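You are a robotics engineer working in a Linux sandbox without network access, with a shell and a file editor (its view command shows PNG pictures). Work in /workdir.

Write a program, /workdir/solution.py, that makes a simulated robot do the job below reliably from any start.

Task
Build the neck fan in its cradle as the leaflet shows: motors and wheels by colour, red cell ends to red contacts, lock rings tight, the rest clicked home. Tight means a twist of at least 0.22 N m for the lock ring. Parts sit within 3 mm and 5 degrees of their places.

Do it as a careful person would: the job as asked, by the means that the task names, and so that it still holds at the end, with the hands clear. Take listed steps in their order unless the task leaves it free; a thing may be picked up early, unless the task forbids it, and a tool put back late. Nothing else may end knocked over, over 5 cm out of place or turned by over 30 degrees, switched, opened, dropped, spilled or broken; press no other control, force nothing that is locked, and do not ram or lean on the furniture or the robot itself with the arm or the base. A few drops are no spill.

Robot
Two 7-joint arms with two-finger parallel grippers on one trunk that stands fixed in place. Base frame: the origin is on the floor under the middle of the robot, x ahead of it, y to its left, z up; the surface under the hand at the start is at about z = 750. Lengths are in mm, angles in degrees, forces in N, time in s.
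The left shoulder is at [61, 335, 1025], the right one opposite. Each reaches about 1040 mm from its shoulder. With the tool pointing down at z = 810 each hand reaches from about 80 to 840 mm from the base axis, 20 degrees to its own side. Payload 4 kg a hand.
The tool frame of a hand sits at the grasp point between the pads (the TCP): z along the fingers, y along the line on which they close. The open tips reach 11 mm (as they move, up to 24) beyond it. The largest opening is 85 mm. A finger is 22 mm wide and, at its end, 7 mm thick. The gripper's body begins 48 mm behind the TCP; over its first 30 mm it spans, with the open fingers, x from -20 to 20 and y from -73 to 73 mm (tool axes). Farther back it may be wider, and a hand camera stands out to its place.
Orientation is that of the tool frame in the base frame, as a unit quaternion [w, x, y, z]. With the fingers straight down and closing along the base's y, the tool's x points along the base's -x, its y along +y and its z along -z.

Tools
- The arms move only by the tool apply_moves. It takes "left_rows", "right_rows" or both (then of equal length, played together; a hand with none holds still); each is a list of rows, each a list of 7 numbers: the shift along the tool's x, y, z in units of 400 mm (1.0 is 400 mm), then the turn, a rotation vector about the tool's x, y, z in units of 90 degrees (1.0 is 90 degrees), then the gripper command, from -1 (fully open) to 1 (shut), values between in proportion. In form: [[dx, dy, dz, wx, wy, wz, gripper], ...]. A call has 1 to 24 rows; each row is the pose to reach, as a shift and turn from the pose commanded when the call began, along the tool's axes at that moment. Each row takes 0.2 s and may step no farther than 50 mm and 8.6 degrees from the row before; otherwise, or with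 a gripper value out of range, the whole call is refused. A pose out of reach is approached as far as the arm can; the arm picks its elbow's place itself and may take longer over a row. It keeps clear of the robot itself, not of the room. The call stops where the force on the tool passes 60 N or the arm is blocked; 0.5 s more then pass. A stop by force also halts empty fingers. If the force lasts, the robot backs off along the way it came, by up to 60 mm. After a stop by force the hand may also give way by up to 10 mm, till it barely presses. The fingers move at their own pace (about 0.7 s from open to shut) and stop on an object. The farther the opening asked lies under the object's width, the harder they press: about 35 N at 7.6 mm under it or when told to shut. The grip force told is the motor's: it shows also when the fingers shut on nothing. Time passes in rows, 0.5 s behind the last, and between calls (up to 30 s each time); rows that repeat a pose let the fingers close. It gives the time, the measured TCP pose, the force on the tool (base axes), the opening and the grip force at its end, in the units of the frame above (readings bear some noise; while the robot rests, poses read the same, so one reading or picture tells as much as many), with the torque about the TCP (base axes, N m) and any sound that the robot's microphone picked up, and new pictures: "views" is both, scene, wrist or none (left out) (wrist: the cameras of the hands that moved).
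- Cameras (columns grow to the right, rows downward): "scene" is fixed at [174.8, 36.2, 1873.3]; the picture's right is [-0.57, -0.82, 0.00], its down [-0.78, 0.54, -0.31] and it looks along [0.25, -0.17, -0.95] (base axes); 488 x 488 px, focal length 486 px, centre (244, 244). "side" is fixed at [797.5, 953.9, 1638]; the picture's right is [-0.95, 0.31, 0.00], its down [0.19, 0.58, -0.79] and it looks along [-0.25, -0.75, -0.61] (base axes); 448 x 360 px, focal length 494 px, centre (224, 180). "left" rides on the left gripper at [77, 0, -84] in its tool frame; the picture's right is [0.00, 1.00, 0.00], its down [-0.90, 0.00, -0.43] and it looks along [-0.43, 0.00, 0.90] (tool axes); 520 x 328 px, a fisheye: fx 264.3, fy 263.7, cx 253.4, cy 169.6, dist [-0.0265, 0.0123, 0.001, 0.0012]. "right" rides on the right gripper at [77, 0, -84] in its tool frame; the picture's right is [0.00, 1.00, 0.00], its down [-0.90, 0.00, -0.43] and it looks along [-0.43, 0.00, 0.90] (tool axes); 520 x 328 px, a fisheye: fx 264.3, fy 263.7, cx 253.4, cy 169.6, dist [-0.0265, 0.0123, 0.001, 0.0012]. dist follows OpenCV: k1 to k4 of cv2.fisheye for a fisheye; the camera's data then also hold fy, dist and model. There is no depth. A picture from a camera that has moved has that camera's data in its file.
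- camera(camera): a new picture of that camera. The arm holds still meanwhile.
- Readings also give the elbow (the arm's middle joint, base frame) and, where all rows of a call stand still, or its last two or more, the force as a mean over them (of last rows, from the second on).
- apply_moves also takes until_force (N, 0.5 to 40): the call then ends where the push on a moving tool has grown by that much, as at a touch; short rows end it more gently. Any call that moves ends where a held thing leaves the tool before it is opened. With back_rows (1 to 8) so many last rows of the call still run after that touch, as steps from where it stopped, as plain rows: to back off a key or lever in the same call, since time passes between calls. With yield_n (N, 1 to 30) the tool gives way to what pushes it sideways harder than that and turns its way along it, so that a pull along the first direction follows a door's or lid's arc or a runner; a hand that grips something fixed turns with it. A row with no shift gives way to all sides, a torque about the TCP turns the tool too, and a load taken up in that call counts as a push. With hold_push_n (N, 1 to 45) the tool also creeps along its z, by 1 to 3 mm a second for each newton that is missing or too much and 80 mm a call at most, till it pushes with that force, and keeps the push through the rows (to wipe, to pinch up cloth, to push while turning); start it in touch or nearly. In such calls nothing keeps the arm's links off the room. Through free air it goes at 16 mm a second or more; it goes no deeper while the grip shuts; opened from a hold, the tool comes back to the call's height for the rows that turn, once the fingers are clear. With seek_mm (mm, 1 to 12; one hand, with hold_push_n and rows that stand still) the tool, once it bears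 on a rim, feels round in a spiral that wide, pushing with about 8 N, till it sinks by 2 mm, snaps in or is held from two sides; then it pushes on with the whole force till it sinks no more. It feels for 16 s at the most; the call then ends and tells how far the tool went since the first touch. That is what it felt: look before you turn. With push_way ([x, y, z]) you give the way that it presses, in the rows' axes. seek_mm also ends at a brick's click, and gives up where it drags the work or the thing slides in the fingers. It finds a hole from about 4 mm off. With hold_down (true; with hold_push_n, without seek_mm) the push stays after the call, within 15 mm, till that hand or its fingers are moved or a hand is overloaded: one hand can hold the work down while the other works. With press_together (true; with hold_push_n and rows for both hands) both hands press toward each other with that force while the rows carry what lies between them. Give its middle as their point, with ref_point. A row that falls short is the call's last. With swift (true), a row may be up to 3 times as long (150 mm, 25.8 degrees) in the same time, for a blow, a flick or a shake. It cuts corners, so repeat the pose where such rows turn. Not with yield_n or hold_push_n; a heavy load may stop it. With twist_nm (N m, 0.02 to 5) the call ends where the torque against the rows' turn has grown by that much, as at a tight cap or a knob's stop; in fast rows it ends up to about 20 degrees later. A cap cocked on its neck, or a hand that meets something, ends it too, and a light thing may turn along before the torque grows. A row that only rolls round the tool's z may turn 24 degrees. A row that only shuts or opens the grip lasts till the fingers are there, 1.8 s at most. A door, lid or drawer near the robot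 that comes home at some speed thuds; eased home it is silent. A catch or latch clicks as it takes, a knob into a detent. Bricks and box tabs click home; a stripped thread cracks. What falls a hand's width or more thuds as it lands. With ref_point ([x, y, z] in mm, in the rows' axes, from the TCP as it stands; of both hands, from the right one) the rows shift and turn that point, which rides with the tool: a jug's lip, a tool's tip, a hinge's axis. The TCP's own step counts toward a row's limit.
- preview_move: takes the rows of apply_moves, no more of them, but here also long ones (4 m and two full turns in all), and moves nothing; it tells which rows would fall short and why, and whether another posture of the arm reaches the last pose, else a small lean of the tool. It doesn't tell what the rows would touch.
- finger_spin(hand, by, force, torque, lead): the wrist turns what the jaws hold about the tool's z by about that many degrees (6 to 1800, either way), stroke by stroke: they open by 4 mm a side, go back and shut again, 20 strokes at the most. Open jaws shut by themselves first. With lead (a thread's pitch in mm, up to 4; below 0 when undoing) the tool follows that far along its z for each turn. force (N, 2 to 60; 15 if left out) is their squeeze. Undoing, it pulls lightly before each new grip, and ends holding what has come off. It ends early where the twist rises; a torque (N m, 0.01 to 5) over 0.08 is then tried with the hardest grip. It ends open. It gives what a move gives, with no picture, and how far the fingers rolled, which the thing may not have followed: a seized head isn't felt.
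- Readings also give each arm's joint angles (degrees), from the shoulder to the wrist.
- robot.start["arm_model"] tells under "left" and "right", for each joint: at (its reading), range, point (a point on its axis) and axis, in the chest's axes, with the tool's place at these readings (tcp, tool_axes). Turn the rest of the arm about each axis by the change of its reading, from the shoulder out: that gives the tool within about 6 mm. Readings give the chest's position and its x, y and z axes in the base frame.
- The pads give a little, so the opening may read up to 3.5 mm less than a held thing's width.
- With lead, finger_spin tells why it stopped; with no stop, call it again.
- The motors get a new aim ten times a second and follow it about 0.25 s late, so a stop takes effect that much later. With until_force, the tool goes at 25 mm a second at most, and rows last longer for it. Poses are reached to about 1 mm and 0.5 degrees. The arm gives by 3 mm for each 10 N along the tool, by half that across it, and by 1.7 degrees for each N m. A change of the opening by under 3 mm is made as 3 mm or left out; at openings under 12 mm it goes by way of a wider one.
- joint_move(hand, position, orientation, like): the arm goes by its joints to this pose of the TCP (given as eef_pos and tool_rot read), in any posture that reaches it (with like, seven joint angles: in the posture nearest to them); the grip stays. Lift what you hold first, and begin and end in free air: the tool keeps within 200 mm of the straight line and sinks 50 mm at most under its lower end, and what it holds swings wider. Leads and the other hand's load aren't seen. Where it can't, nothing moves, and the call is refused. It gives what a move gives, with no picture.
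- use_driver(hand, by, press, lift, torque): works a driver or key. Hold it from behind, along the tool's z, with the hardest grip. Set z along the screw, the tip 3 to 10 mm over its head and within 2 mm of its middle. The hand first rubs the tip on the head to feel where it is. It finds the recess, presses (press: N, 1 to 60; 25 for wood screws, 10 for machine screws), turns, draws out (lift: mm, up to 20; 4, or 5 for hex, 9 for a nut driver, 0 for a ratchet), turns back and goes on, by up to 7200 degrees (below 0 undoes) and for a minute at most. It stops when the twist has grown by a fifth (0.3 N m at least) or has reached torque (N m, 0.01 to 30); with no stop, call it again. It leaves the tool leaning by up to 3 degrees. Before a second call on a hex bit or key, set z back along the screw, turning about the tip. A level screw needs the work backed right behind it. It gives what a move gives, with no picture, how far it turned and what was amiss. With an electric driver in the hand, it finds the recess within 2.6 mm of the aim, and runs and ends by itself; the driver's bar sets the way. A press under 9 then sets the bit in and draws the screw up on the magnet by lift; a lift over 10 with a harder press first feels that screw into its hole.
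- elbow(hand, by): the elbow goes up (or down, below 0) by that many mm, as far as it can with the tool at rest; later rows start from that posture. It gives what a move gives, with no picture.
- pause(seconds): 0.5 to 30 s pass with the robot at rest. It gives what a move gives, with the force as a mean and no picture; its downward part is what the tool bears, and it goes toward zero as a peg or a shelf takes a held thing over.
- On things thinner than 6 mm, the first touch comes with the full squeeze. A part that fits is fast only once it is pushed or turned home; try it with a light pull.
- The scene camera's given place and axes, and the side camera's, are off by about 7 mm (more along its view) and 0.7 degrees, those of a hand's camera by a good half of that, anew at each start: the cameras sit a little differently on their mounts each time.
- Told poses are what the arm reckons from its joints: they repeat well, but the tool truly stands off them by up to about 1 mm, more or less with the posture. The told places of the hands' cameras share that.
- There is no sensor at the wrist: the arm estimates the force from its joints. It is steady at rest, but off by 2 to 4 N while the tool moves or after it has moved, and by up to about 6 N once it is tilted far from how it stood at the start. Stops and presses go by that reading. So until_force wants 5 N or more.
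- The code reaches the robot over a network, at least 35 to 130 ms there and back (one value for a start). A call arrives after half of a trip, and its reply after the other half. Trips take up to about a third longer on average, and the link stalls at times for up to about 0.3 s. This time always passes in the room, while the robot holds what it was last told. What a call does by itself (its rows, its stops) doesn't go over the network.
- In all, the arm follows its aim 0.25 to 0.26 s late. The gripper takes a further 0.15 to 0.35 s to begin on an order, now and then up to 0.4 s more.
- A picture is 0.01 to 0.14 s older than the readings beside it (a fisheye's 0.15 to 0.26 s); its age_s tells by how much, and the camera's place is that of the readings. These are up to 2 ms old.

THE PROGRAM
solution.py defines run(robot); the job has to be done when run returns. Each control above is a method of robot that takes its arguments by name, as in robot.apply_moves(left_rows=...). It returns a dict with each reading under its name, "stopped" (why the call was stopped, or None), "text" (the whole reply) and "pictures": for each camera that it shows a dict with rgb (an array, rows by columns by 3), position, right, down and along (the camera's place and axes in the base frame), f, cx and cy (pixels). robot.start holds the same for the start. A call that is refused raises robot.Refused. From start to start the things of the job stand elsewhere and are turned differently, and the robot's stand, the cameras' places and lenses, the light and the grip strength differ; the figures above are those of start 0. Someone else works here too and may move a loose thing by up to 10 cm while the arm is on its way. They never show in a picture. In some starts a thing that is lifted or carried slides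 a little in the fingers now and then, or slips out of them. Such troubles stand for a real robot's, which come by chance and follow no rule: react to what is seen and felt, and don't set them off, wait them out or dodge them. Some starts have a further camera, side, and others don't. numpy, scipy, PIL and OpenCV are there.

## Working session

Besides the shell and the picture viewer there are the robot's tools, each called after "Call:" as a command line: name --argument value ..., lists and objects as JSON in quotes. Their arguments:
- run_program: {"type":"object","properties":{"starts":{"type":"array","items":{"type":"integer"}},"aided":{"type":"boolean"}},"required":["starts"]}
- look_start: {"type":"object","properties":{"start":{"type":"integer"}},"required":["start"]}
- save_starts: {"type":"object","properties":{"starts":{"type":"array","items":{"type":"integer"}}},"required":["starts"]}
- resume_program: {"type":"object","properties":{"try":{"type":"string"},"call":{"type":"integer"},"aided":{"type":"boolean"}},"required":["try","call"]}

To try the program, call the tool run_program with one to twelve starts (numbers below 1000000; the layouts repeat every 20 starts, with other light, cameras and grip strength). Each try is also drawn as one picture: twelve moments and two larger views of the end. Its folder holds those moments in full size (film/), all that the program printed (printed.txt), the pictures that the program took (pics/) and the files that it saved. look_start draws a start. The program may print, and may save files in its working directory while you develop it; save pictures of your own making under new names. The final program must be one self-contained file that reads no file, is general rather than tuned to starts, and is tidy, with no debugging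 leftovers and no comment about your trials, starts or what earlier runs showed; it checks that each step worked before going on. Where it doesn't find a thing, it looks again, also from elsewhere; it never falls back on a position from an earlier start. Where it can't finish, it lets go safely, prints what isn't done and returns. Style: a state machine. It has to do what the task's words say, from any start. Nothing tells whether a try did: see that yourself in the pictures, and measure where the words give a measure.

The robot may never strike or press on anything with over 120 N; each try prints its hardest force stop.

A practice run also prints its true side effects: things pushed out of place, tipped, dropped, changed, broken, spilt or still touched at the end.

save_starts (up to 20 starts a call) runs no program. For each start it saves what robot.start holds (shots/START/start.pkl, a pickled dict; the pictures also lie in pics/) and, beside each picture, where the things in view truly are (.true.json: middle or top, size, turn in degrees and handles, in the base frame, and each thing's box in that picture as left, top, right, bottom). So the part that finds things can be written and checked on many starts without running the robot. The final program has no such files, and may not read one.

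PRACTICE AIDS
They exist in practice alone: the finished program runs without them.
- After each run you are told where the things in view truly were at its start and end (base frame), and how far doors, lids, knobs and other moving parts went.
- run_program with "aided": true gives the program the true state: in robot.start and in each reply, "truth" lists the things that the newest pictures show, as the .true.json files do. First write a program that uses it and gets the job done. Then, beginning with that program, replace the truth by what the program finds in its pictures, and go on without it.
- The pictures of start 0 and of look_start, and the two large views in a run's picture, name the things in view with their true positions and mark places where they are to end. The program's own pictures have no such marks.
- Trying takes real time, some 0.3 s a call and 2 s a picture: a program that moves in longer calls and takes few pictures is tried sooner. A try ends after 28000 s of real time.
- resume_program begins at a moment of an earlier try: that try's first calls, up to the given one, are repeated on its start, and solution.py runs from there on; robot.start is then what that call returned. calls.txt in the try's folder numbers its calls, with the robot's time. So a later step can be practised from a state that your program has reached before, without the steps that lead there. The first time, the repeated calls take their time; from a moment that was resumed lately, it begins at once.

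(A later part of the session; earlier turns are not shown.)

```bash
cd /workdir && cut -c1-210 runs/018_start19/trace.txt | head -120
```

```text
locate #0 t=0
survey #0 t=0
  calib left q 0.77 band [549.9, 20.97, -0.08] mount [3.7, 0.39, -0.16] [0.18, 0.26, 0.36]
  calib right q 0.83 band [549.44, 20.65, 0.07] mount [1.55, 1.44, -2.98] [-0.01, 0.14, -0.18]
  parts red motor 302,-95 0.98 | blue motor 361,116 0.98 | red wheel 376,-156 1.00 | blue wheel 391,238 1.00 | intake grille 383,-267 1.00 | intake grille 469,404 1.00 | lock ring 623,298 1.00 | lock ring 481,-
plan #49 t=70
==  red motor (red side) right cost 0.47 from [302.0, -95.0, 750.0, -0.0] gy 225.0 goal [-68.0, -96.0, 11.0, -0.0, -0.0]
inspect #49 t=70
  fit 1 [301.12, -97.28, 750.0, 0.0, 0.0] q 0.61 
  fit 1 [301.07, -97.76, 750.0, 0.0, 0.0] q 0.65 
  fit 2 [301.1, -97.55, 750.0, 0.0, 0.0] q 0.64 TRUE [302.0, -97.0, 761.0] y-18.0 t0 z[750.0, 771.0]
grasp #53 t=83
    descended err [0.6, -0.15, -0.17]
  opening 14.80 held [0.18, 0.0, -38.2, 135.0, -0.07]
carry #56 t=86
align #58 t=89
  held [0.12, -0.05, -38.2, 135.0, -0.07] q 0.92 world [481.82, -73.96, 799.3] TRUE [482.0, -74.0, 810.0] y-17.0 t1 z[799.0, 821.0]
  band [549.15, 20.67, 0.06] 
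insert #59 t=89
    descended err [0.29, 0.2, 0.1]
     #63 stopped in row 1 (right hand): the force on the tool changed by as much as was asked; the commanded pose now l
     #65 stopped in row 1 (right hand): the force on the tool changed by as much as was asked; the commanded pose now l
    touch [0.47, 0.58, 0.9]
     #71 heard: snap
    pushed [0.98, 0.87, -0.4] load [-2.6, -1.6, 14.8] clicks 1
check #74 t=104
     #78 stopped in row 1 (right hand): the force on the tool changed by as much as was asked; the commanded pose now l
    touch [0.45, -0.0, -0.64]
plan #81 t=111
==  blue motor (blue side) right cost 1.24 from [361.0, 116.0, 750.0, -0.0] gy 240.0 goal [68.0, -96.0, 11.0, -0.0, -0.0]
inspect #81 t=111
search #83 t=113
plan #85 t=116
==  blue motor (blue side) right cost 1.24 from [363.0, 120.0, 750.0, -0.0] gy 240.0 goal [68.0, -96.0, 11.0, -0.0, -0.0]
inspect #85 t=116
  fit 1 [360.7, 116.35, 750.0, 0.0, 0.0] q 0.76 
  fit 1 [361.1, 116.68, 750.0, 0.0, 0.0] q 0.70 
  fit 2 [360.88, 116.46, 750.0, 0.0, 0.0] q 0.72 TRUE [362.0, 117.0, 761.0] y-22.0 t0 z[750.0, 771.0]
grasp #89 t=120
    descended err [1.22, 0.24, 0.53]
  opening 14.80 held [0.41, 0.0, -38.8, 120.0, 0.02]
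carry #92 t=124
align #94 t=128
  held [-0.01, -0.07, -38.8, 120.0, 0.02] q 0.81 world [618.43, -73.77, 803.9] TRUE [619.0, -74.0, 815.0] y-22.0 t1 z[804.0, 825.0]
  band [549.4, 20.88, 0.07] 
insert #95 t=128
    descended err [-0.66, -1.1, -0.1]
     #99 stopped in row 1 (right hand): the force on the tool changed by as much as was asked; the commanded pose now l
    touch [0.49, 0.21, 1.3]
     #106 heard: snap
    pushed [0.8, 0.23, -0.6] load [-4.1, -2.0, 17.8] clicks 1
check #109 t=141
plan #114 t=146
==  red wheel (red side) right cost 0.47 from [376.0, -156.0, 750.0, -0.0] gy 210.0 goal [-68.0, -96.0, 17.0, 15.0, -0.0]
inspect #114 t=146
  fit 1 [375.09, -154.58, 750.0, -0.0, -0.0] q 0.88 
  fit 1 [375.27, -154.49, 750.0, 0.0, -0.0] q 0.75 
  fit 2 [375.13, -154.56, 750.0, -0.0, -0.0] q 0.81 TRUE [376.0, -155.0, 761.0] y168.0 t0 z[750.0, 772.0]
grasp #118 t=151
    descended err [-0.03, -0.24, 0.06]
  opening 23.60 held [0.04, 0.0, -36.3, 150.0, -0.29]
carry #121 t=155
align #123 t=158
  held [-0.37, -0.12, -36.3, 150.0, -0.3] q 0.83 world [482.17, -74.36, 804.9] TRUE [483.0, -75.0, 816.0] y-177.0 t0 z[805.0, 827.0]
  band [549.14, 20.78, 0.11] 
insert #124 t=158
    descended err [0.41, 0.14, -0.1]
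     #128 stopped in row 1 (right hand): the force on the tool changed by as much as was asked; the commanded pose now l
    touch [0.3, 0.81, 1.2]
check #131 t=165
     #135 stopped in row 1 (right hand): the force on the tool changed by as much as was asked; the commanded pose now l
    touch [0.48, 0.45, 0.76]
     #142 heard: snap
    pushed [0.58, 0.25, -0.74] load [-4.1, -2.1, 22.4] clicks 1
plan #145 t=178
==  blue wheel (blue side) right cost 2.06 from [391.0, 238.0, 750.0, -0.0] gy 240.0 goal [68.0, -96.0, 17.0, -0.0, -0.0]
inspect #145 t=178
  fit 1 [391.12, 236.59, 750.0, -0.0, -0.0] q 0.80 
  fit 1 [390.94, 236.21, 750.0, -0.0, -0.0] q 0.72 
  fit 2 [391.06, 236.45, 750.0, -0.0, -0.0] q 0.75 TRUE [391.0, 236.0, 761.0] y-63.0 t0 z[750.0, 772.0]
grasp #149 t=183
    descended err [0.24, 0.05, -0.54]
  opening 23.60 held [0.19, 0.0, -36.6, 120.0, 0.1]
carry #152 t=186
align #154 t=191
  held [0.17, -0.11, -36.6, 120.0, 0.09] q 0.75 world [617.32, -75.03, 809.8] TRUE [618.0, -75.0, 821.0] y-63.0 t0 z[810.0, 832.0]
  band [548.98, 20.32, 0.26] 
insert #155 t=191
    descended err [0.36, 0.88, -0.1]
     #159 heard: snap stopped in row 1 (right hand): the force on the tool changed by as much as was asked; the commanded pose now l
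    touch [0.24, 0.01, 0.4]
check #162 t=198
     #166 stopped in row 1 (right hand): the force on the tool changed by as much as was asked; the commanded pose now l
    touch [0.18, 0.26, -0.24]
plan #169 t=206
==  intake grille (red side) left cost 1.19 from [469.0, 404.0, 750.0, -0.0] gy 195.0 goal [-68.0, -96.0, 25.0, -15.0, -0.0]
inspect #169 t=206
  fit 1 [467.38, 404.37, 750.0, -0.0, 0.0] q 0.92 
  fit 1 [467.35, 404.39, 750.0, -0.0, 0.0] q 0.91 
  fit 2 [467.37, 404.38, 750.0, -0.0, 0.0] q 0.91 TRUE [467.0, 404.0, 759.0] y-57.0 t0 z[750.0, 768.0]
grasp #175 t=215
    descended err [-0.07, -0.18, 0.44]
  opening 42.00 held [0.26, 0.0, -31.7, 165.0, 0.14]
carry #178 t=220
     #180 stopped in row 8 (left hand): the held thing left the tool; the commanded pose is now the measured one
search #181 t=224
plan #184 t=228
==  intake grille (red side) left cost 1.19 from [474.0, 272.0, 750.0, -0.0] gy 165.0 goal [-68.0, -96.0, 25.0, 15.0, -0.0]
inspect #184 t=228
  fit 1 [475.85, 269.86, 750.0, 0.0, 0.0] q 0.59 
  fit 1 [476.54, 269.49, 750.0, -0.0, 0.0] q 0.53 
  fit 2 [476.05, 269.82, 750.0, -0.0, 0.0] q 0.51 TRUE [476.0, 270.0, 759.0] y68.0 t180 z[750.0, 768.0]
grasp #188 t=233
    descended err [-0.05, 0.68, 0.54]
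  opening 57.20 held None
inspect #192 t=238
  fit 1 [476.46, 271.87, 750.0, 0.0, 0.0] q 0.54 
  fit 1 [474.4, 272.29, 750.0, -0.0, 0.0] q 0.48 
  fit 2 [476.76, 271.76, 750.0, -0.0, 0.0] q 0.49 TRUE [476.0, 272.0, 759.0] y68.0 t180 z[750.0, 768.0]
grasp #197 t=242
```

```bash
cd /workdir && ls && wc -l src/*.py dev.py
```

```text
G.pkl
G1.pkl
__pycache__
band0.py
band1.py
build.sh
cam0.py
col0.py
col1.py
dev.py
ex0.py
ex1.py
fit0.py
lay.py
lib0.py
main.py
mos.py
parts0.py
pics
runs
shots
solution.py
src
start0
t_detect.py
t_plan.py
tab.py
v
  178 src/a_geometry.py
  146 src/b_things.py
  208 src/c_vision.py
  157 src/d_arm.py
  130 src/e_plan.py
  423 src/f_machine.py
   78 dev.py
 1320 total
```

```bash
cd /workdir && cat src/a_geometry.py src/b_things.py
```

```text
"""Builds the neck fan in its cradle, in the order that the leaflet shows.

The hand cameras find the parts and the band by colour, and measure them by fitting
their edges. Touch and the sound of the clicks tell whether a part has gone home.
Lengths are in mm, angles in degrees and forces in N.
"""
import itertools
import math
import re
from dataclasses import dataclass, field, replace
from enum import Enum, auto

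import cv2
import numpy as np
from scipy.spatial.transform import Rotation

TABLE_Z = 750.0
PLATE_Z = TABLE_Z + 8.0
WORK_AREA = (170.0, 880.0, -700.0, 700.0)
UP = np.array([0.0, 0.0, 1.0])


# ---------------------------------------------------------------- geometry

def turn(x=0.0, y=0.0, z=0.0):
    """The rotation matrix of a rotation vector."""
    return Rotation.from_rotvec([x, y, z], degrees=True).as_matrix()


def rotation_vector(matrix):
    return Rotation.from_matrix(matrix).as_rotvec(degrees=True)


def wrap(angle, period=360.0):
    return (angle + period / 2) % period - period / 2


def ramp(value, zero, one):
    return np.clip((value - zero) / (one - zero), 0.0, 1.0)


def distance(a, b):
    """The distance of two points as seen from above."""
    return math.hypot(a[0] - b[0], a[1] - b[1])


@dataclass(frozen=True, eq=False)
class Pose:
    at: np.ndarray
    axes: np.ndarray

    @staticmethod
    def of(x=0.0, y=0.0, z=0.0, yaw=0.0, pitch=0.0):
        return Pose(np.array([x, y, z], float), turn(z=yaw) @ turn(y=pitch))

    def __matmul__(self, other):
        return Pose(self(other.at), self.axes @ other.axes)

    def __call__(self, points):
        return np.asarray(points, float) @ self.axes.T + self.at

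    def shifted(self, shift):
        return Pose(self.at + shift, self.axes)

    @property
    def inverse(self):
        return Pose(-self.axes.T @ self.at, self.axes.T)

    @property
    def yaw(self):
        return math.degrees(math.atan2(-self.axes[0, 1], self.axes[1, 1]))

    @property
    def pitch(self):
        return -math.degrees(math.asin(self.axes[2, 0]))


def outline(size, spacing=2.5):
    """Points and tangents round a circle (size: radius) or a box (size: half sides)."""
    if np.isscalar(size):
        angles = np.linspace(0, 2 * np.pi, max(6, int(2 * np.pi * size / spacing)), endpoint=False)
        cos, sin = np.cos(angles), np.sin(angles)
        return size * np.column_stack([cos, sin]), np.column_stack([-sin, cos])
    corners = np.array([[-1, -1], [1, -1], [1, 1], [-1, 1]]) * size
    points, tangents = [], []
    for a, b in zip(corners, np.roll(corners, -1, axis=0)):
        length = np.linalg.norm(b - a)
        count = max(1, int(length / spacing))
        points.append(a + np.outer((np.arange(count) + 0.5) / count, b - a))
        tangents.append(np.tile((b - a) / length, (count, 1)))
    return np.vstack(points), np.vstack(tangents)


def at_height(points, z):
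    return np.column_stack([points, np.full(len(points), z)])


def within(size, x, y, margin=0.0):
    if np.isscalar(size):
        return np.hypot(x, y) < size + margin
    return (np.abs(x) < size[0] + margin) & (np.abs(y) < size[1] + margin)


@dataclass(frozen=True)
class Solid:
    """An upright cylinder or box, hollow down to `floor` if it has a `bore`."""
    size: object
    bottom: float
    top: float
    shows: str = "top"
    bore: object = None
    floor: float = -1.0
    x: float = 0.0
    y: float = 0.0

    def moved(self, x, y, z=0.0):
        return replace(self, x=self.x + x, y=self.y + y, bottom=self.bottom + z,
                       top=self.top + z, floor=self.floor + z)

    def contains(self, points, skin=0.25):
        x, y, z = points[..., 0] - self.x, points[..., 1] - self.y, points[..., 2]
        inside = within(self.size, x, y, -skin) & (z > self.bottom - skin) & (z < self.top - skin)
        if self.bore is not None:
            inside &= ~(within(self.bore, x, y, skin) & (z > self.floor - skin))
        return inside

    def edges(self):
        rims = {"top": (self.size, self.top), "foot": (self.size, self.bottom), "bore": (self.bore, self.top)}
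        for name in self.shows.split():
            size, z = rims[name]
            points, tangents = outline(size)
            yield at_height(points + (self.x, self.y), z), at_height(tangents, 0.0)


class Body:
    """A thing made of solids."""

    def __init__(self, *solids):
        self.solids = solids
        self.height = max(solid.top for solid in solids)
        self.hull = np.vstack([at_height(outline(solid.size)[0] + (solid.x, solid.y), z)
                               for solid in solids for z in (solid.bottom, solid.top)])

    def edges(self, eye):
        """Points and tangents of the edges that can be seen from `eye`."""
        points, tangents = map(np.vstack, zip(*(edge for solid in self.solids for edge in solid.edges())))
        rays = (eye - points) / np.linalg.norm(eye - points, axis=1, keepdims=True)
        sight = points[:, None] + rays[:, None] * np.arange(0, 45, 0.8)[:, None]
        seen = ~np.any([solid.contains(sight).any(axis=1) for solid in self.solids], axis=0)
        return points[seen], tangents[seen]


class Rod(Body):
    """A lying cylinder along x, with a stripe near its end."""

    def __init__(self, radius, half_length, stripe):
        super().__init__(Solid((half_length, radius), 0, 2 * radius, shows=""))
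        self.radius, self.half_length, self.stripe = radius, half_length, stripe

    def edges(self, eye):
        radius, half = self.radius, self.half_length
        facing = math.atan2(eye[2] - radius, eye[1])
        grazing = math.acos(radius / math.hypot(eye[2] - radius, eye[1]))
        along = np.linspace(2 - half, half - 2, 24)
        arc = facing + np.linspace(-1.1, 1.1, 11)
        xs = np.concatenate([along, along] + [np.full(len(arc), x) for x in (-half, self.stripe, half)])
        angles = np.concatenate([np.full(len(along), facing + side * grazing) for side in (-1, 1)] + [arc] * 3)
        points = np.column_stack([xs, radius * np.cos(angles), radius * (1 + np.sin(angles))])
        tangents = np.column_stack([0 * xs, -np.sin(angles), np.cos(angles)])
        tangents[:2 * len(along)] = (1, 0, 0)
        return points, tangents


def finger_reach(opening):
    """How far the fingertips stand beyond the TCP."""
    return math.sqrt(57.5 ** 2 - (opening / 2 - 5.5) ** 2) - 33.0


# ---------------------------------------------------------------- the things

@dataclass(frozen=True, eq=False)
class Probe:
    """Points on or round a thing, of which at least `share` should show a colour."""
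    colour: str
    z: float
    points: np.ndarray
    share: float = 1.0


def loop(size):
    return outline(size, spacing=7.0)[0]


def disc(radius):
    return np.vstack([[(0.0, 0.0)], loop(radius / 2), loop(radius)])


def grid(xs, ys):
    return np.array(list(itertools.product(xs, ys)), float)


@dataclass(frozen=True, eq=False)
class Kind:
    """A sort of part. Its frame lies under its middle, with x along its length."""
    name: str
    body: Body
    probes: tuple
    width: float            # between the fingers
    grip_z: float           # of the fingertips over its foot
    rim: float              # how far over its seat it first meets something when it is off centre
    rests: float            # how far over its seat it stands before it is pushed or screwed home
    push: float = 0.0       # the most that its click may need; 0 if it has none
    period: float = 0.0     # the turn after which it looks the same; 0 if it is round
    play: float = 6.0       # by how much the fingers may open in the band
    feel_gap: float = 0.0   # the opening with which the fingertips bear on its top; None if they can't


def motor(colour):
    return Kind(f"{colour} motor",
                Body(Solid(8.8, 0, 13, "top foot"), Solid(7.6, 13, 19.5), Solid(6.0, 19.5, 21.2)),
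                (Probe("grey", 20, disc(3), 0.6), Probe("not dark", 20, disc(3)), Probe(colour, 8, disc(10), 0.14),
                 Probe("not table", 13, disc(6)), Probe("table", 10, loop(20))),
                width=15.0, grip_z=14.0, rim=4.5, rests=1.2, push=28.0, play=5.5)


def wheel(colour):
    return Kind(f"{colour} wheel",
                Body(Solid(20.3, 0, 10.1, "top foot bore", 18.2, 1.5), Solid(11.9, 0, 20), Solid(9.9, 20, 22)),
                (Probe(colour, 21, disc(8)), Probe(colour, 10, loop(16)), Probe(f"not {colour}", 8, loop(27))),
                width=23.8, grip_z=12.0, rim=15.5, rests=1.2, push=28.0, play=7.0)


def cover(name, length, marks, push, feel_gap):
    return Kind(name, Body(Solid((length, 16.85), 5.2, 18.3, "top foot"), Solid((length - 3, 14), 0, 5.2, "")),
                (Probe("pale", 18, grid(np.linspace(6 - length, length - 6, 7), (-13, 13))),
                 Probe("pale", 18, grid((4 - length, length - 4), (-10, 0, 10))),
                 Probe("not pale", 12, grid(np.linspace(6 - length, length - 6, 7), (-24, 24))),
                 Probe("not pale", 12, grid((-8 - length, length + 8), (-10, 0, 10))), marks),
                width=33.9, grip_z=9.0, rim=5.0, rests=1.2, push=push, period=180.0, play=10.0, feel_gap=feel_gap)


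RED_MOTOR, BLUE_MOTOR = motor("red"), motor("blue")
RED_WHEEL, BLUE_WHEEL = wheel("red"), wheel("blue")
GRILLE = Kind("intake grille", Body(Solid(25.0, 3, 4.2), Solid(21.4, 0, 17.4)),
              (Probe("grey", 17, disc(13)), Probe("pale", 13, loop(19.5), 0.9),
               Probe("not grey", 9, loop(31))),
              width=42.8, grip_z=9.0, rim=4.0, rests=0.0, play=10.0)
RING = Kind("lock ring", Body(Solid(28.9, 0, 15.3, "top foot bore", 21.9)),
            (Probe("grey", 14, loop(25.4), 0.9), Probe("not grey", 6, disc(10)), Probe("not grey", 8, loop(37))),
            width=58.0, grip_z=5.0, rim=11.0, rests=3.5, play=10.0, feel_gap=48.0)
CELL = Kind("cell", Rod(9.0, 32.5, 23.8),
            (Probe("lime", 12, grid(np.linspace(-27, 17, 7), (-4, 4)), 0.9), Probe("red", 12, grid((28,), (-3, 3)), 0.8),
             Probe("not lime", 11, grid((-24, 0, 24), (-15, 15))), Probe("not lime", 11, grid((-39, 39), (-4, 4)))),
            width=18.0, grip_z=6.0, rim=15.5, rests=5.7, push=18.0, period=360.0, play=6.0)
ARM_COVER = cover("arm cover", 45.6, Probe("grey", 18, grid((-28, -14, 0, 14, 28), (0,))), 28.0, 0.0)
BOARD = Kind("switch board",
             Body(Solid((24.8, 10.9), 0, 3.2, "top foot"), Solid((8.9, 8.0), 3.2, 18.7), Solid(5.0, 18.7, 27.0)),
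             (Probe("orange", 25, disc(3), 0.7), Probe("dark", 4, grid((-20, -14, 14, 20), (-5, 0, 5)), 0.8),
              Probe("not dark", 4, grid((-20, -12, 12, 20), (-17, 17)))),
             width=16.0, grip_z=11.5, rim=10.5, rests=1.2, push=24.0, period=180.0, play=8.0, feel_gap=None)
SWITCH_COVER = cover("switch cover", 33.8, Probe("not pale", 18, disc(2), 0.6), 32.0, 20.0)
KINDS = (RED_MOTOR, BLUE_MOTOR, RED_WHEEL, BLUE_WHEEL, GRILLE, RING, CELL, ARM_COVER, BOARD, SWITCH_COVER)

# The band's frame lies on the cradle's plate, with y from the pods to the nape.
RED_X, BLUE_X, POD_Y, TRAY_Y, NAPE_Y = -68.0, 68.0, -95.7, -11.9, 108.0
PLATE = Solid((107.0, 136.2), -8, 0, y=1.1)
CRADLE = [PLATE, Solid((14.8, 3.7), 0, 9.6, "top foot", y=129.5)] + [
    block.moved(x, 0) for x in (RED_X, BLUE_X) for block in (
        Solid((8.2, 24.9), 0, 9.5, "top foot", x=-25.7, y=-6.9),
        Solid((8.2, 24.9), 0, 9.5, "top foot", x=25.7, y=-6.9),
        Solid((3.7, 8.9), 0, 9.6, "top foot", x=-33.2, y=POD_Y),
        Solid((3.7, 8.9), 0, 9.6, "top foot", x=33.2, y=POD_Y),
        Solid((8.9, 3.7), 0, 9.6, "top foot", y=POD_Y - 33.2))]
BAND = [Solid((33.8, 16.8), 0, 18.4, "top foot bore", (25.3, 11.3), 5, y=NAPE_Y)] + [
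    solid.moved(x, 0) for x in (RED_X, BLUE_X) for solid in (
        Solid(13.1, 3, 15.0, "top bore", 9.0, 3, y=POD_Y),
        Solid(28.8, 0, 19.2, "top foot", 22.8, 3, y=POD_Y),
        Solid(23.3, 19.2, 27.6, "bore", 22.8, y=POD_Y),
        Solid((16.8, 45.5), 0, 13.3, "top foot bore", (14.3, 42.9), 3, y=TRAY_Y),
        Solid((8.3, 1.35), 3, 19.8, y=-46.7),
        Solid((8.2, 1.35), 3, 19.6, y=22.9),
        Solid((8.1, 3.9), 0, 13.3, y=-62.4))]
BAND_PROBES = (
    Probe("blue", 16, np.vstack([loop(25) + (x, POD_Y) for x in (RED_X, BLUE_X)]), 0.7),
    Probe("blue", 12, np.vstack([grid((RED_X, BLUE_X), (-30, -12, 6)), grid((-25, 0, 25), (NAPE_Y,))]), 0.7),
    Probe("pale", 0, np.vstack([grid((-25, 25), (-120, -90, -50, 0, 40)), grid((-92, 92), (90, 122))])),
    Probe("not pale", 0, np.vstack([grid((-116, 116), (-100, 0, 100)), grid((-80, 0, 80), (-146, 148))])))


@dataclass(frozen=True, eq=False)
class Seat:
    """Where a part belongs, in the band's frame."""
    kind: Kind
    where: str
    pose: Pose

    def __str__(self):
        return f"{self.kind.name} ({self.where})"

    @property
    def solids(self):
        lengthwise = abs(wrap(self.pose.yaw, 180.0)) > 45
        return [replace(solid, size=solid.size[::-1] if lengthwise else solid.size).moved(*self.pose.at)
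                for solid in self.kind.body.solids]


def pair(red_kind, blue_kind, y, z, yaw=0.0):
    return (Seat(red_kind, "red side", Pose.of(RED_X, y, z, yaw)),
            Seat(blue_kind, "blue side", Pose.of(BLUE_X, y, z, yaw)))


# The steps of the leaflet. A cell's red end is its +x end, and the red contacts lie toward the pods.
STEPS = (
    pair(RED_MOTOR, BLUE_MOTOR, POD_Y, 11.0),
    pair(RED_WHEEL, BLUE_WHEEL, POD_Y, 17.0),
    pair(GRILLE, GRILLE, POD_Y, 25.0),
    pair(RING, RING, POD_Y, 21.3),
    pair(CELL, CELL, TRAY_Y, 5.0, yaw=-90.0),
    pair(ARM_COVER, ARM_COVER, TRAY_Y, 9.0, yaw=90.0),
    (Seat(BOARD, "nape", Pose.of(0, NAPE_Y, 8.0)),),
    (Seat(SWITCH_COVER, "nape", Pose.of(0, NAPE_Y, 14.0)),),
)
```

```bash
cd /workdir && cat src/c_vision.py
```

```text
# ---------------------------------------------------------------- seeing

# A hand's frame is its tool frame turned over: z points up the fingers, x away from the camera.
TOOL_IN_HAND = np.diag([-1.0, 1.0, -1.0])
CAMERA_IN_HAND = Pose(np.array([-77.0, 0.0, 84.5]), TOOL_IN_HAND @ np.array(
    [[0.0, -0.90259, -0.43051], [1.0, 0.0, 0.0], [0.0, -0.43051, 0.90259]]))
MAP_STEP = 2.0


def colour_maps(rgb):
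    """How well each pixel fits each colour, judged against the table's green."""
    log = np.log(cv2.GaussianBlur(rgb.astype(np.float32), (0, 0), 0.7) + 6)
    tones = np.dstack([log[..., 0] - log[..., 1], log[..., 2] - log[..., 1], log.mean(axis=2)])
    u, v, light = np.moveaxis(tones, 2, 0)
    green = (u < -0.15) & (v < -0.02) & (v > -0.35) & (light > 4.0)
    table = np.median(tones[green], axis=0) if green.sum() > 500 else (-0.3, -0.14, 5.0)
    u, v, light = np.moveaxis(tones - np.float32(table), 2, 0)
    grey = ramp(np.hypot(u - 0.28, v - 0.14), 0.22, 0.12)
    return {
        "table": ramp(np.hypot(u, v), 0.15, 0.08) * ramp(light, -0.85, -0.6),
        "grey": grey,
        "pale": grey * ramp(light, -0.35, -0.05),
        "dark": ramp(light, -0.25, -0.6),
        "red": ramp(u, 0.35, 0.65) * ramp(v, -0.25, -0.12),
        "blue": ramp(v - 0.5 * u, 0.08, 0.3),
        "lime": ramp(v, -0.1, -0.22) * ramp(u, 0.5, 0.35),
        "orange": ramp(v, -0.05, -0.2) * ramp(u, 0.35, 0.55),
    }


class View:
    """A picture of a hand's camera, with the hand's pose at that time."""

    def __init__(self, arm, picture):
        self.arm, self.lens = arm, picture
        camera_axes = np.column_stack([picture["right"], picture["down"], picture["along"]])
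        self.hand = Pose(arm.pose.at, Rotation.from_matrix(camera_axes @ CAMERA_IN_HAND.axes.T).as_matrix())
        rgb = picture["rgb"]
        self.image = cv2.GaussianBlur(np.sqrt(rgb.astype(np.float32) / 255), (0, 0), 0.6)
        self.colours = colour_maps(rgb)
        self.clear = np.zeros(rgb.shape[:2], np.uint8)
        cv2.circle(self.clear, (round(picture["cx"]), round(picture["cy"])), 255, 1, -1)
        self.clear[:5], self.clear[-5:], self.clear[:, :5], self.clear[:, -5:] = 0, 0, 0, 0
        inner, tip = arm.opening / 2, -finger_reach(arm.opening)
        for side in (-1, 1):
            sections = ((11, inner, inner + 8, tip), (13, inner, inner + 22, tip + 40), (20, inner, 75, 48))
            self.hide(self.hand([(x, side * y, z) for half, near, far, z in sections
                                 for x in (-half, half) for y in (near, far)]))
        self.hide(self.hand([(x, y, 40) for x in (-22, 40) for y in (-75, 0, 75)]))

    @property
    def camera(self):
        return self.hand @ self.arm.mount

    def pixels(self, points):
        """Where points in the camera's frame show in the fisheye picture."""
        lens = self.lens
        radius = np.hypot(points[..., 0], points[..., 1]) + 1e-9
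        angle = np.arctan2(radius, points[..., 2])
        bent = angle * np.polyval([*lens["dist"][::-1], 1.0], angle ** 2) / radius
        return points[..., :2] * bent[..., None] * (lens["f"], lens["fy"]) + (lens["cx"], lens["cy"])

    def project(self, points):
        return self.pixels(self.camera.inverse(points))

    def hide(self, points):
        """Takes what lies behind the hull of these points out of the picture."""
        hull = cv2.convexHull(np.clip(self.project(points), -2000, 2000).round().astype(np.int32))
        cv2.fillConvexPoly(self.clear, hull, 0)
        cv2.polylines(self.clear, [hull], True, 0, 7)

    def shows(self, pixels):
        height, width = self.clear.shape
        columns, rows = np.moveaxis(np.clip(pixels.round().astype(int), 0, (width - 1, height - 1)), -1, 0)
        return self.clear[rows, columns] > 0

    def colour_at(self, colour, pixels):
        """The colour's share at a grid of pixels; NaN where the picture doesn't show them."""
        name = colour.removeprefix("not ")
        share = cv2.remap(self.colours[name], pixels.astype(np.float32), None, cv2.INTER_LINEAR)
        return np.where(self.shows(pixels), share if name == colour else 1 - share, np.nan)


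class TopView:
    """A picture laid out on the table, for matching probes against it."""

    def __init__(self, view, area, step=MAP_STEP):
        self.view, self.step = view, step
        self.places = np.stack(np.meshgrid(np.arange(area[0], area[1], step), np.arange(area[2], area[3], step),
                                           indexing="ij"), axis=-1)
        self.pixels, self.layers = {}, {}

    def layer(self, colour, z):
        if z not in self.pixels:
            self.pixels[z] = self.view.project(np.dstack([self.places, np.full(self.places.shape[:2], z)]))
        if (colour, z) not in self.layers:
            self.layers[colour, z] = self.view.colour_at(colour, self.pixels[z])
        return self.layers[colour, z]

    def match(self, probes, period, base_z, least):
        """The scores and poses at which the probes fit, best first."""
        rows, columns = self.places.shape[:2]
        occupied = np.nan_to_num(self.layer("not table", base_z + 10)).astype(np.float32)
        size = 2 * int(30 / self.step) + 1
        starts = np.argwhere(cv2.blur(occupied, (size, size)) > 0.03)
        found = []
        for yaw in np.arange(0, max(period, 1), 10.0):
            cells, score = starts, np.ones(len(starts))
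            for probe in probes:
                offsets = (probe.points @ turn(z=yaw)[:2, :2].T / self.step).round().astype(int)
                index = np.clip(cells[:, None] + offsets, 0, (rows - 1, columns - 1))
                shares = self.layer(probe.colour, base_z + probe.z)[index[..., 0], index[..., 1]]
                seen = np.isfinite(shares).sum(axis=1)
                share = np.nansum(shares, axis=1) / np.maximum(seen, 0.9 * len(offsets))
                score = score * ramp(share / probe.share, 0.4, 1.0) * (0.97 + 0.03 * share)
                cells, score = cells[score > least], score[score > least]
            found += [(value, *self.places[row, column], yaw) for value, (row, column) in zip(score, cells)]
        return self.peaks(np.array(found).reshape(-1, 4), period, base_z)

    @staticmethod
    def peaks(found, period, base_z):
        peaks = []
        while len(found):
            score, x, y, yaw = found[found[:, 0].argmax()]
            near = np.hypot(found[:, 1] - x, found[:, 2] - y) < 24
            top = found[near & (found[:, 0] > 0.93 * score)]
            yaw += wrap(top[:, 3] - yaw, period or 360.0).mean()
            peaks.append((score, Pose.of(top[:, 1].mean(), top[:, 2].mean(), base_z, yaw)))
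            found = found[~near]
        return peaks


@dataclass(eq=False)
class Part:
    kind: Kind
    pose: Pose
    score: float
    view: View


def spot_parts(view, area, least=0.35):
    """All loose parts that a picture shows within an area."""
    top = TopView(view, area)
    return [Part(kind, pose, score, view) for kind in KINDS
            for score, pose in top.match(kind.probes, kind.period, TABLE_Z, least)]


def distinct(parts):
    """Of sightings at one place, keeps the best."""
    kept = []
    for part in sorted(parts, key=lambda part: -part.score):
        if all(distance(part.pose.at, other.pose.at) > 30 for other in kept):
            kept.append(part)
    return kept


def find_edges(view, pixels, normals, reach):
    """The nearest strong edge along each normal: its offset in pixels and its weight."""
    steps = np.arange(-reach - 1.5, reach + 1.6, 0.5)
    across = pixels[:, None] + normals[:, None] * steps[:, None]
    tangents = normals[:, None, ::-1] * (1, -1)
    profile = np.mean([cv2.remap(view.image, (across + side * tangents).astype(np.float32), None, cv2.INTER_CUBIC)
                       for side in (-1.5, 0, 1.5)], axis=0)
    slope, steps = np.linalg.norm(profile[:, 2:] - profile[:, :-2], axis=2), steps[1:-1]
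    before, here, after, steps = slope[:, :-2], slope[:, 1:-1], slope[:, 2:], steps[1:-1]
    merit = ((here >= before) & (here > after)) * np.minimum(here, 0.08) * np.exp(-0.5 * (steps / (0.6 * reach)) ** 2)
    best = np.arange(len(pixels)), merit.argmax(axis=1)
    fraction = 0.25 * (before - after)[best] / np.minimum((before - 2 * here + after)[best], -1e-6)
    return steps[best[1]] + np.clip(fraction, -0.5, 0.5), (merit[best] > 0) * ramp(here[best], 0.012, 0.06)


def fit_edges(views, body, place, guess, spread, reaches):
    """Fits a body's edges to pictures.

    place(view, values) is the body's pose in the camera's frame, and `spread` is how far each
    value may be off its guess. Returns the values and the share of the edges that were found.
    """
    values, spread = np.array(guess, float), np.array(spread, float)
    edges = [body.edges(place(view, values).inverse.at) for view in views]
    quality = 0.0
    for reach in reaches:
        slopes, offsets, weights = [], [], []
        for view, (points, tangents) in zip(views, edges):
            pose = place(view, values)
            seen = view.shows(view.pixels(pose(points)))
            if not seen.any():
                continue
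            points, pixels = points[seen], view.pixels(pose(points[seen]))
            along = view.pixels(pose(points + 0.5 * tangents[seen])) - pixels
            normals = along[:, ::-1] * (-1, 1) / (np.linalg.norm(along, axis=1, keepdims=True) + 1e-9)
            offset, weight = find_edges(view, pixels, normals, reach)
            moved = [view.pixels(place(view, values + nudge)(points)) for nudge in 0.05 * np.eye(len(values))]
            slopes.append(((np.array(moved) - pixels) * normals).sum(axis=2).T / 0.05)
            offsets.append(offset)
            weights.append(weight)
        if not slopes:
            return values, 0.0
        slopes, offsets, weights = map(np.concatenate, (slopes, offsets, weights))
        step = np.zeros(len(values))
        for _ in range(6):
            trust = weights / (1 + ((offsets - slopes @ step) / max(0.5, reach / 4)) ** 2)
            step = np.linalg.solve(slopes.T @ (slopes * trust[:, None]) + np.diag(spread ** -2),
                                   slopes.T @ (trust * offsets) + (guess - values) / spread ** 2)
        values = values + step
        quality = np.mean(weights * ramp(np.abs(offsets - slopes @ step), 1.5, 0.5))
    return values, float(quality)
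```

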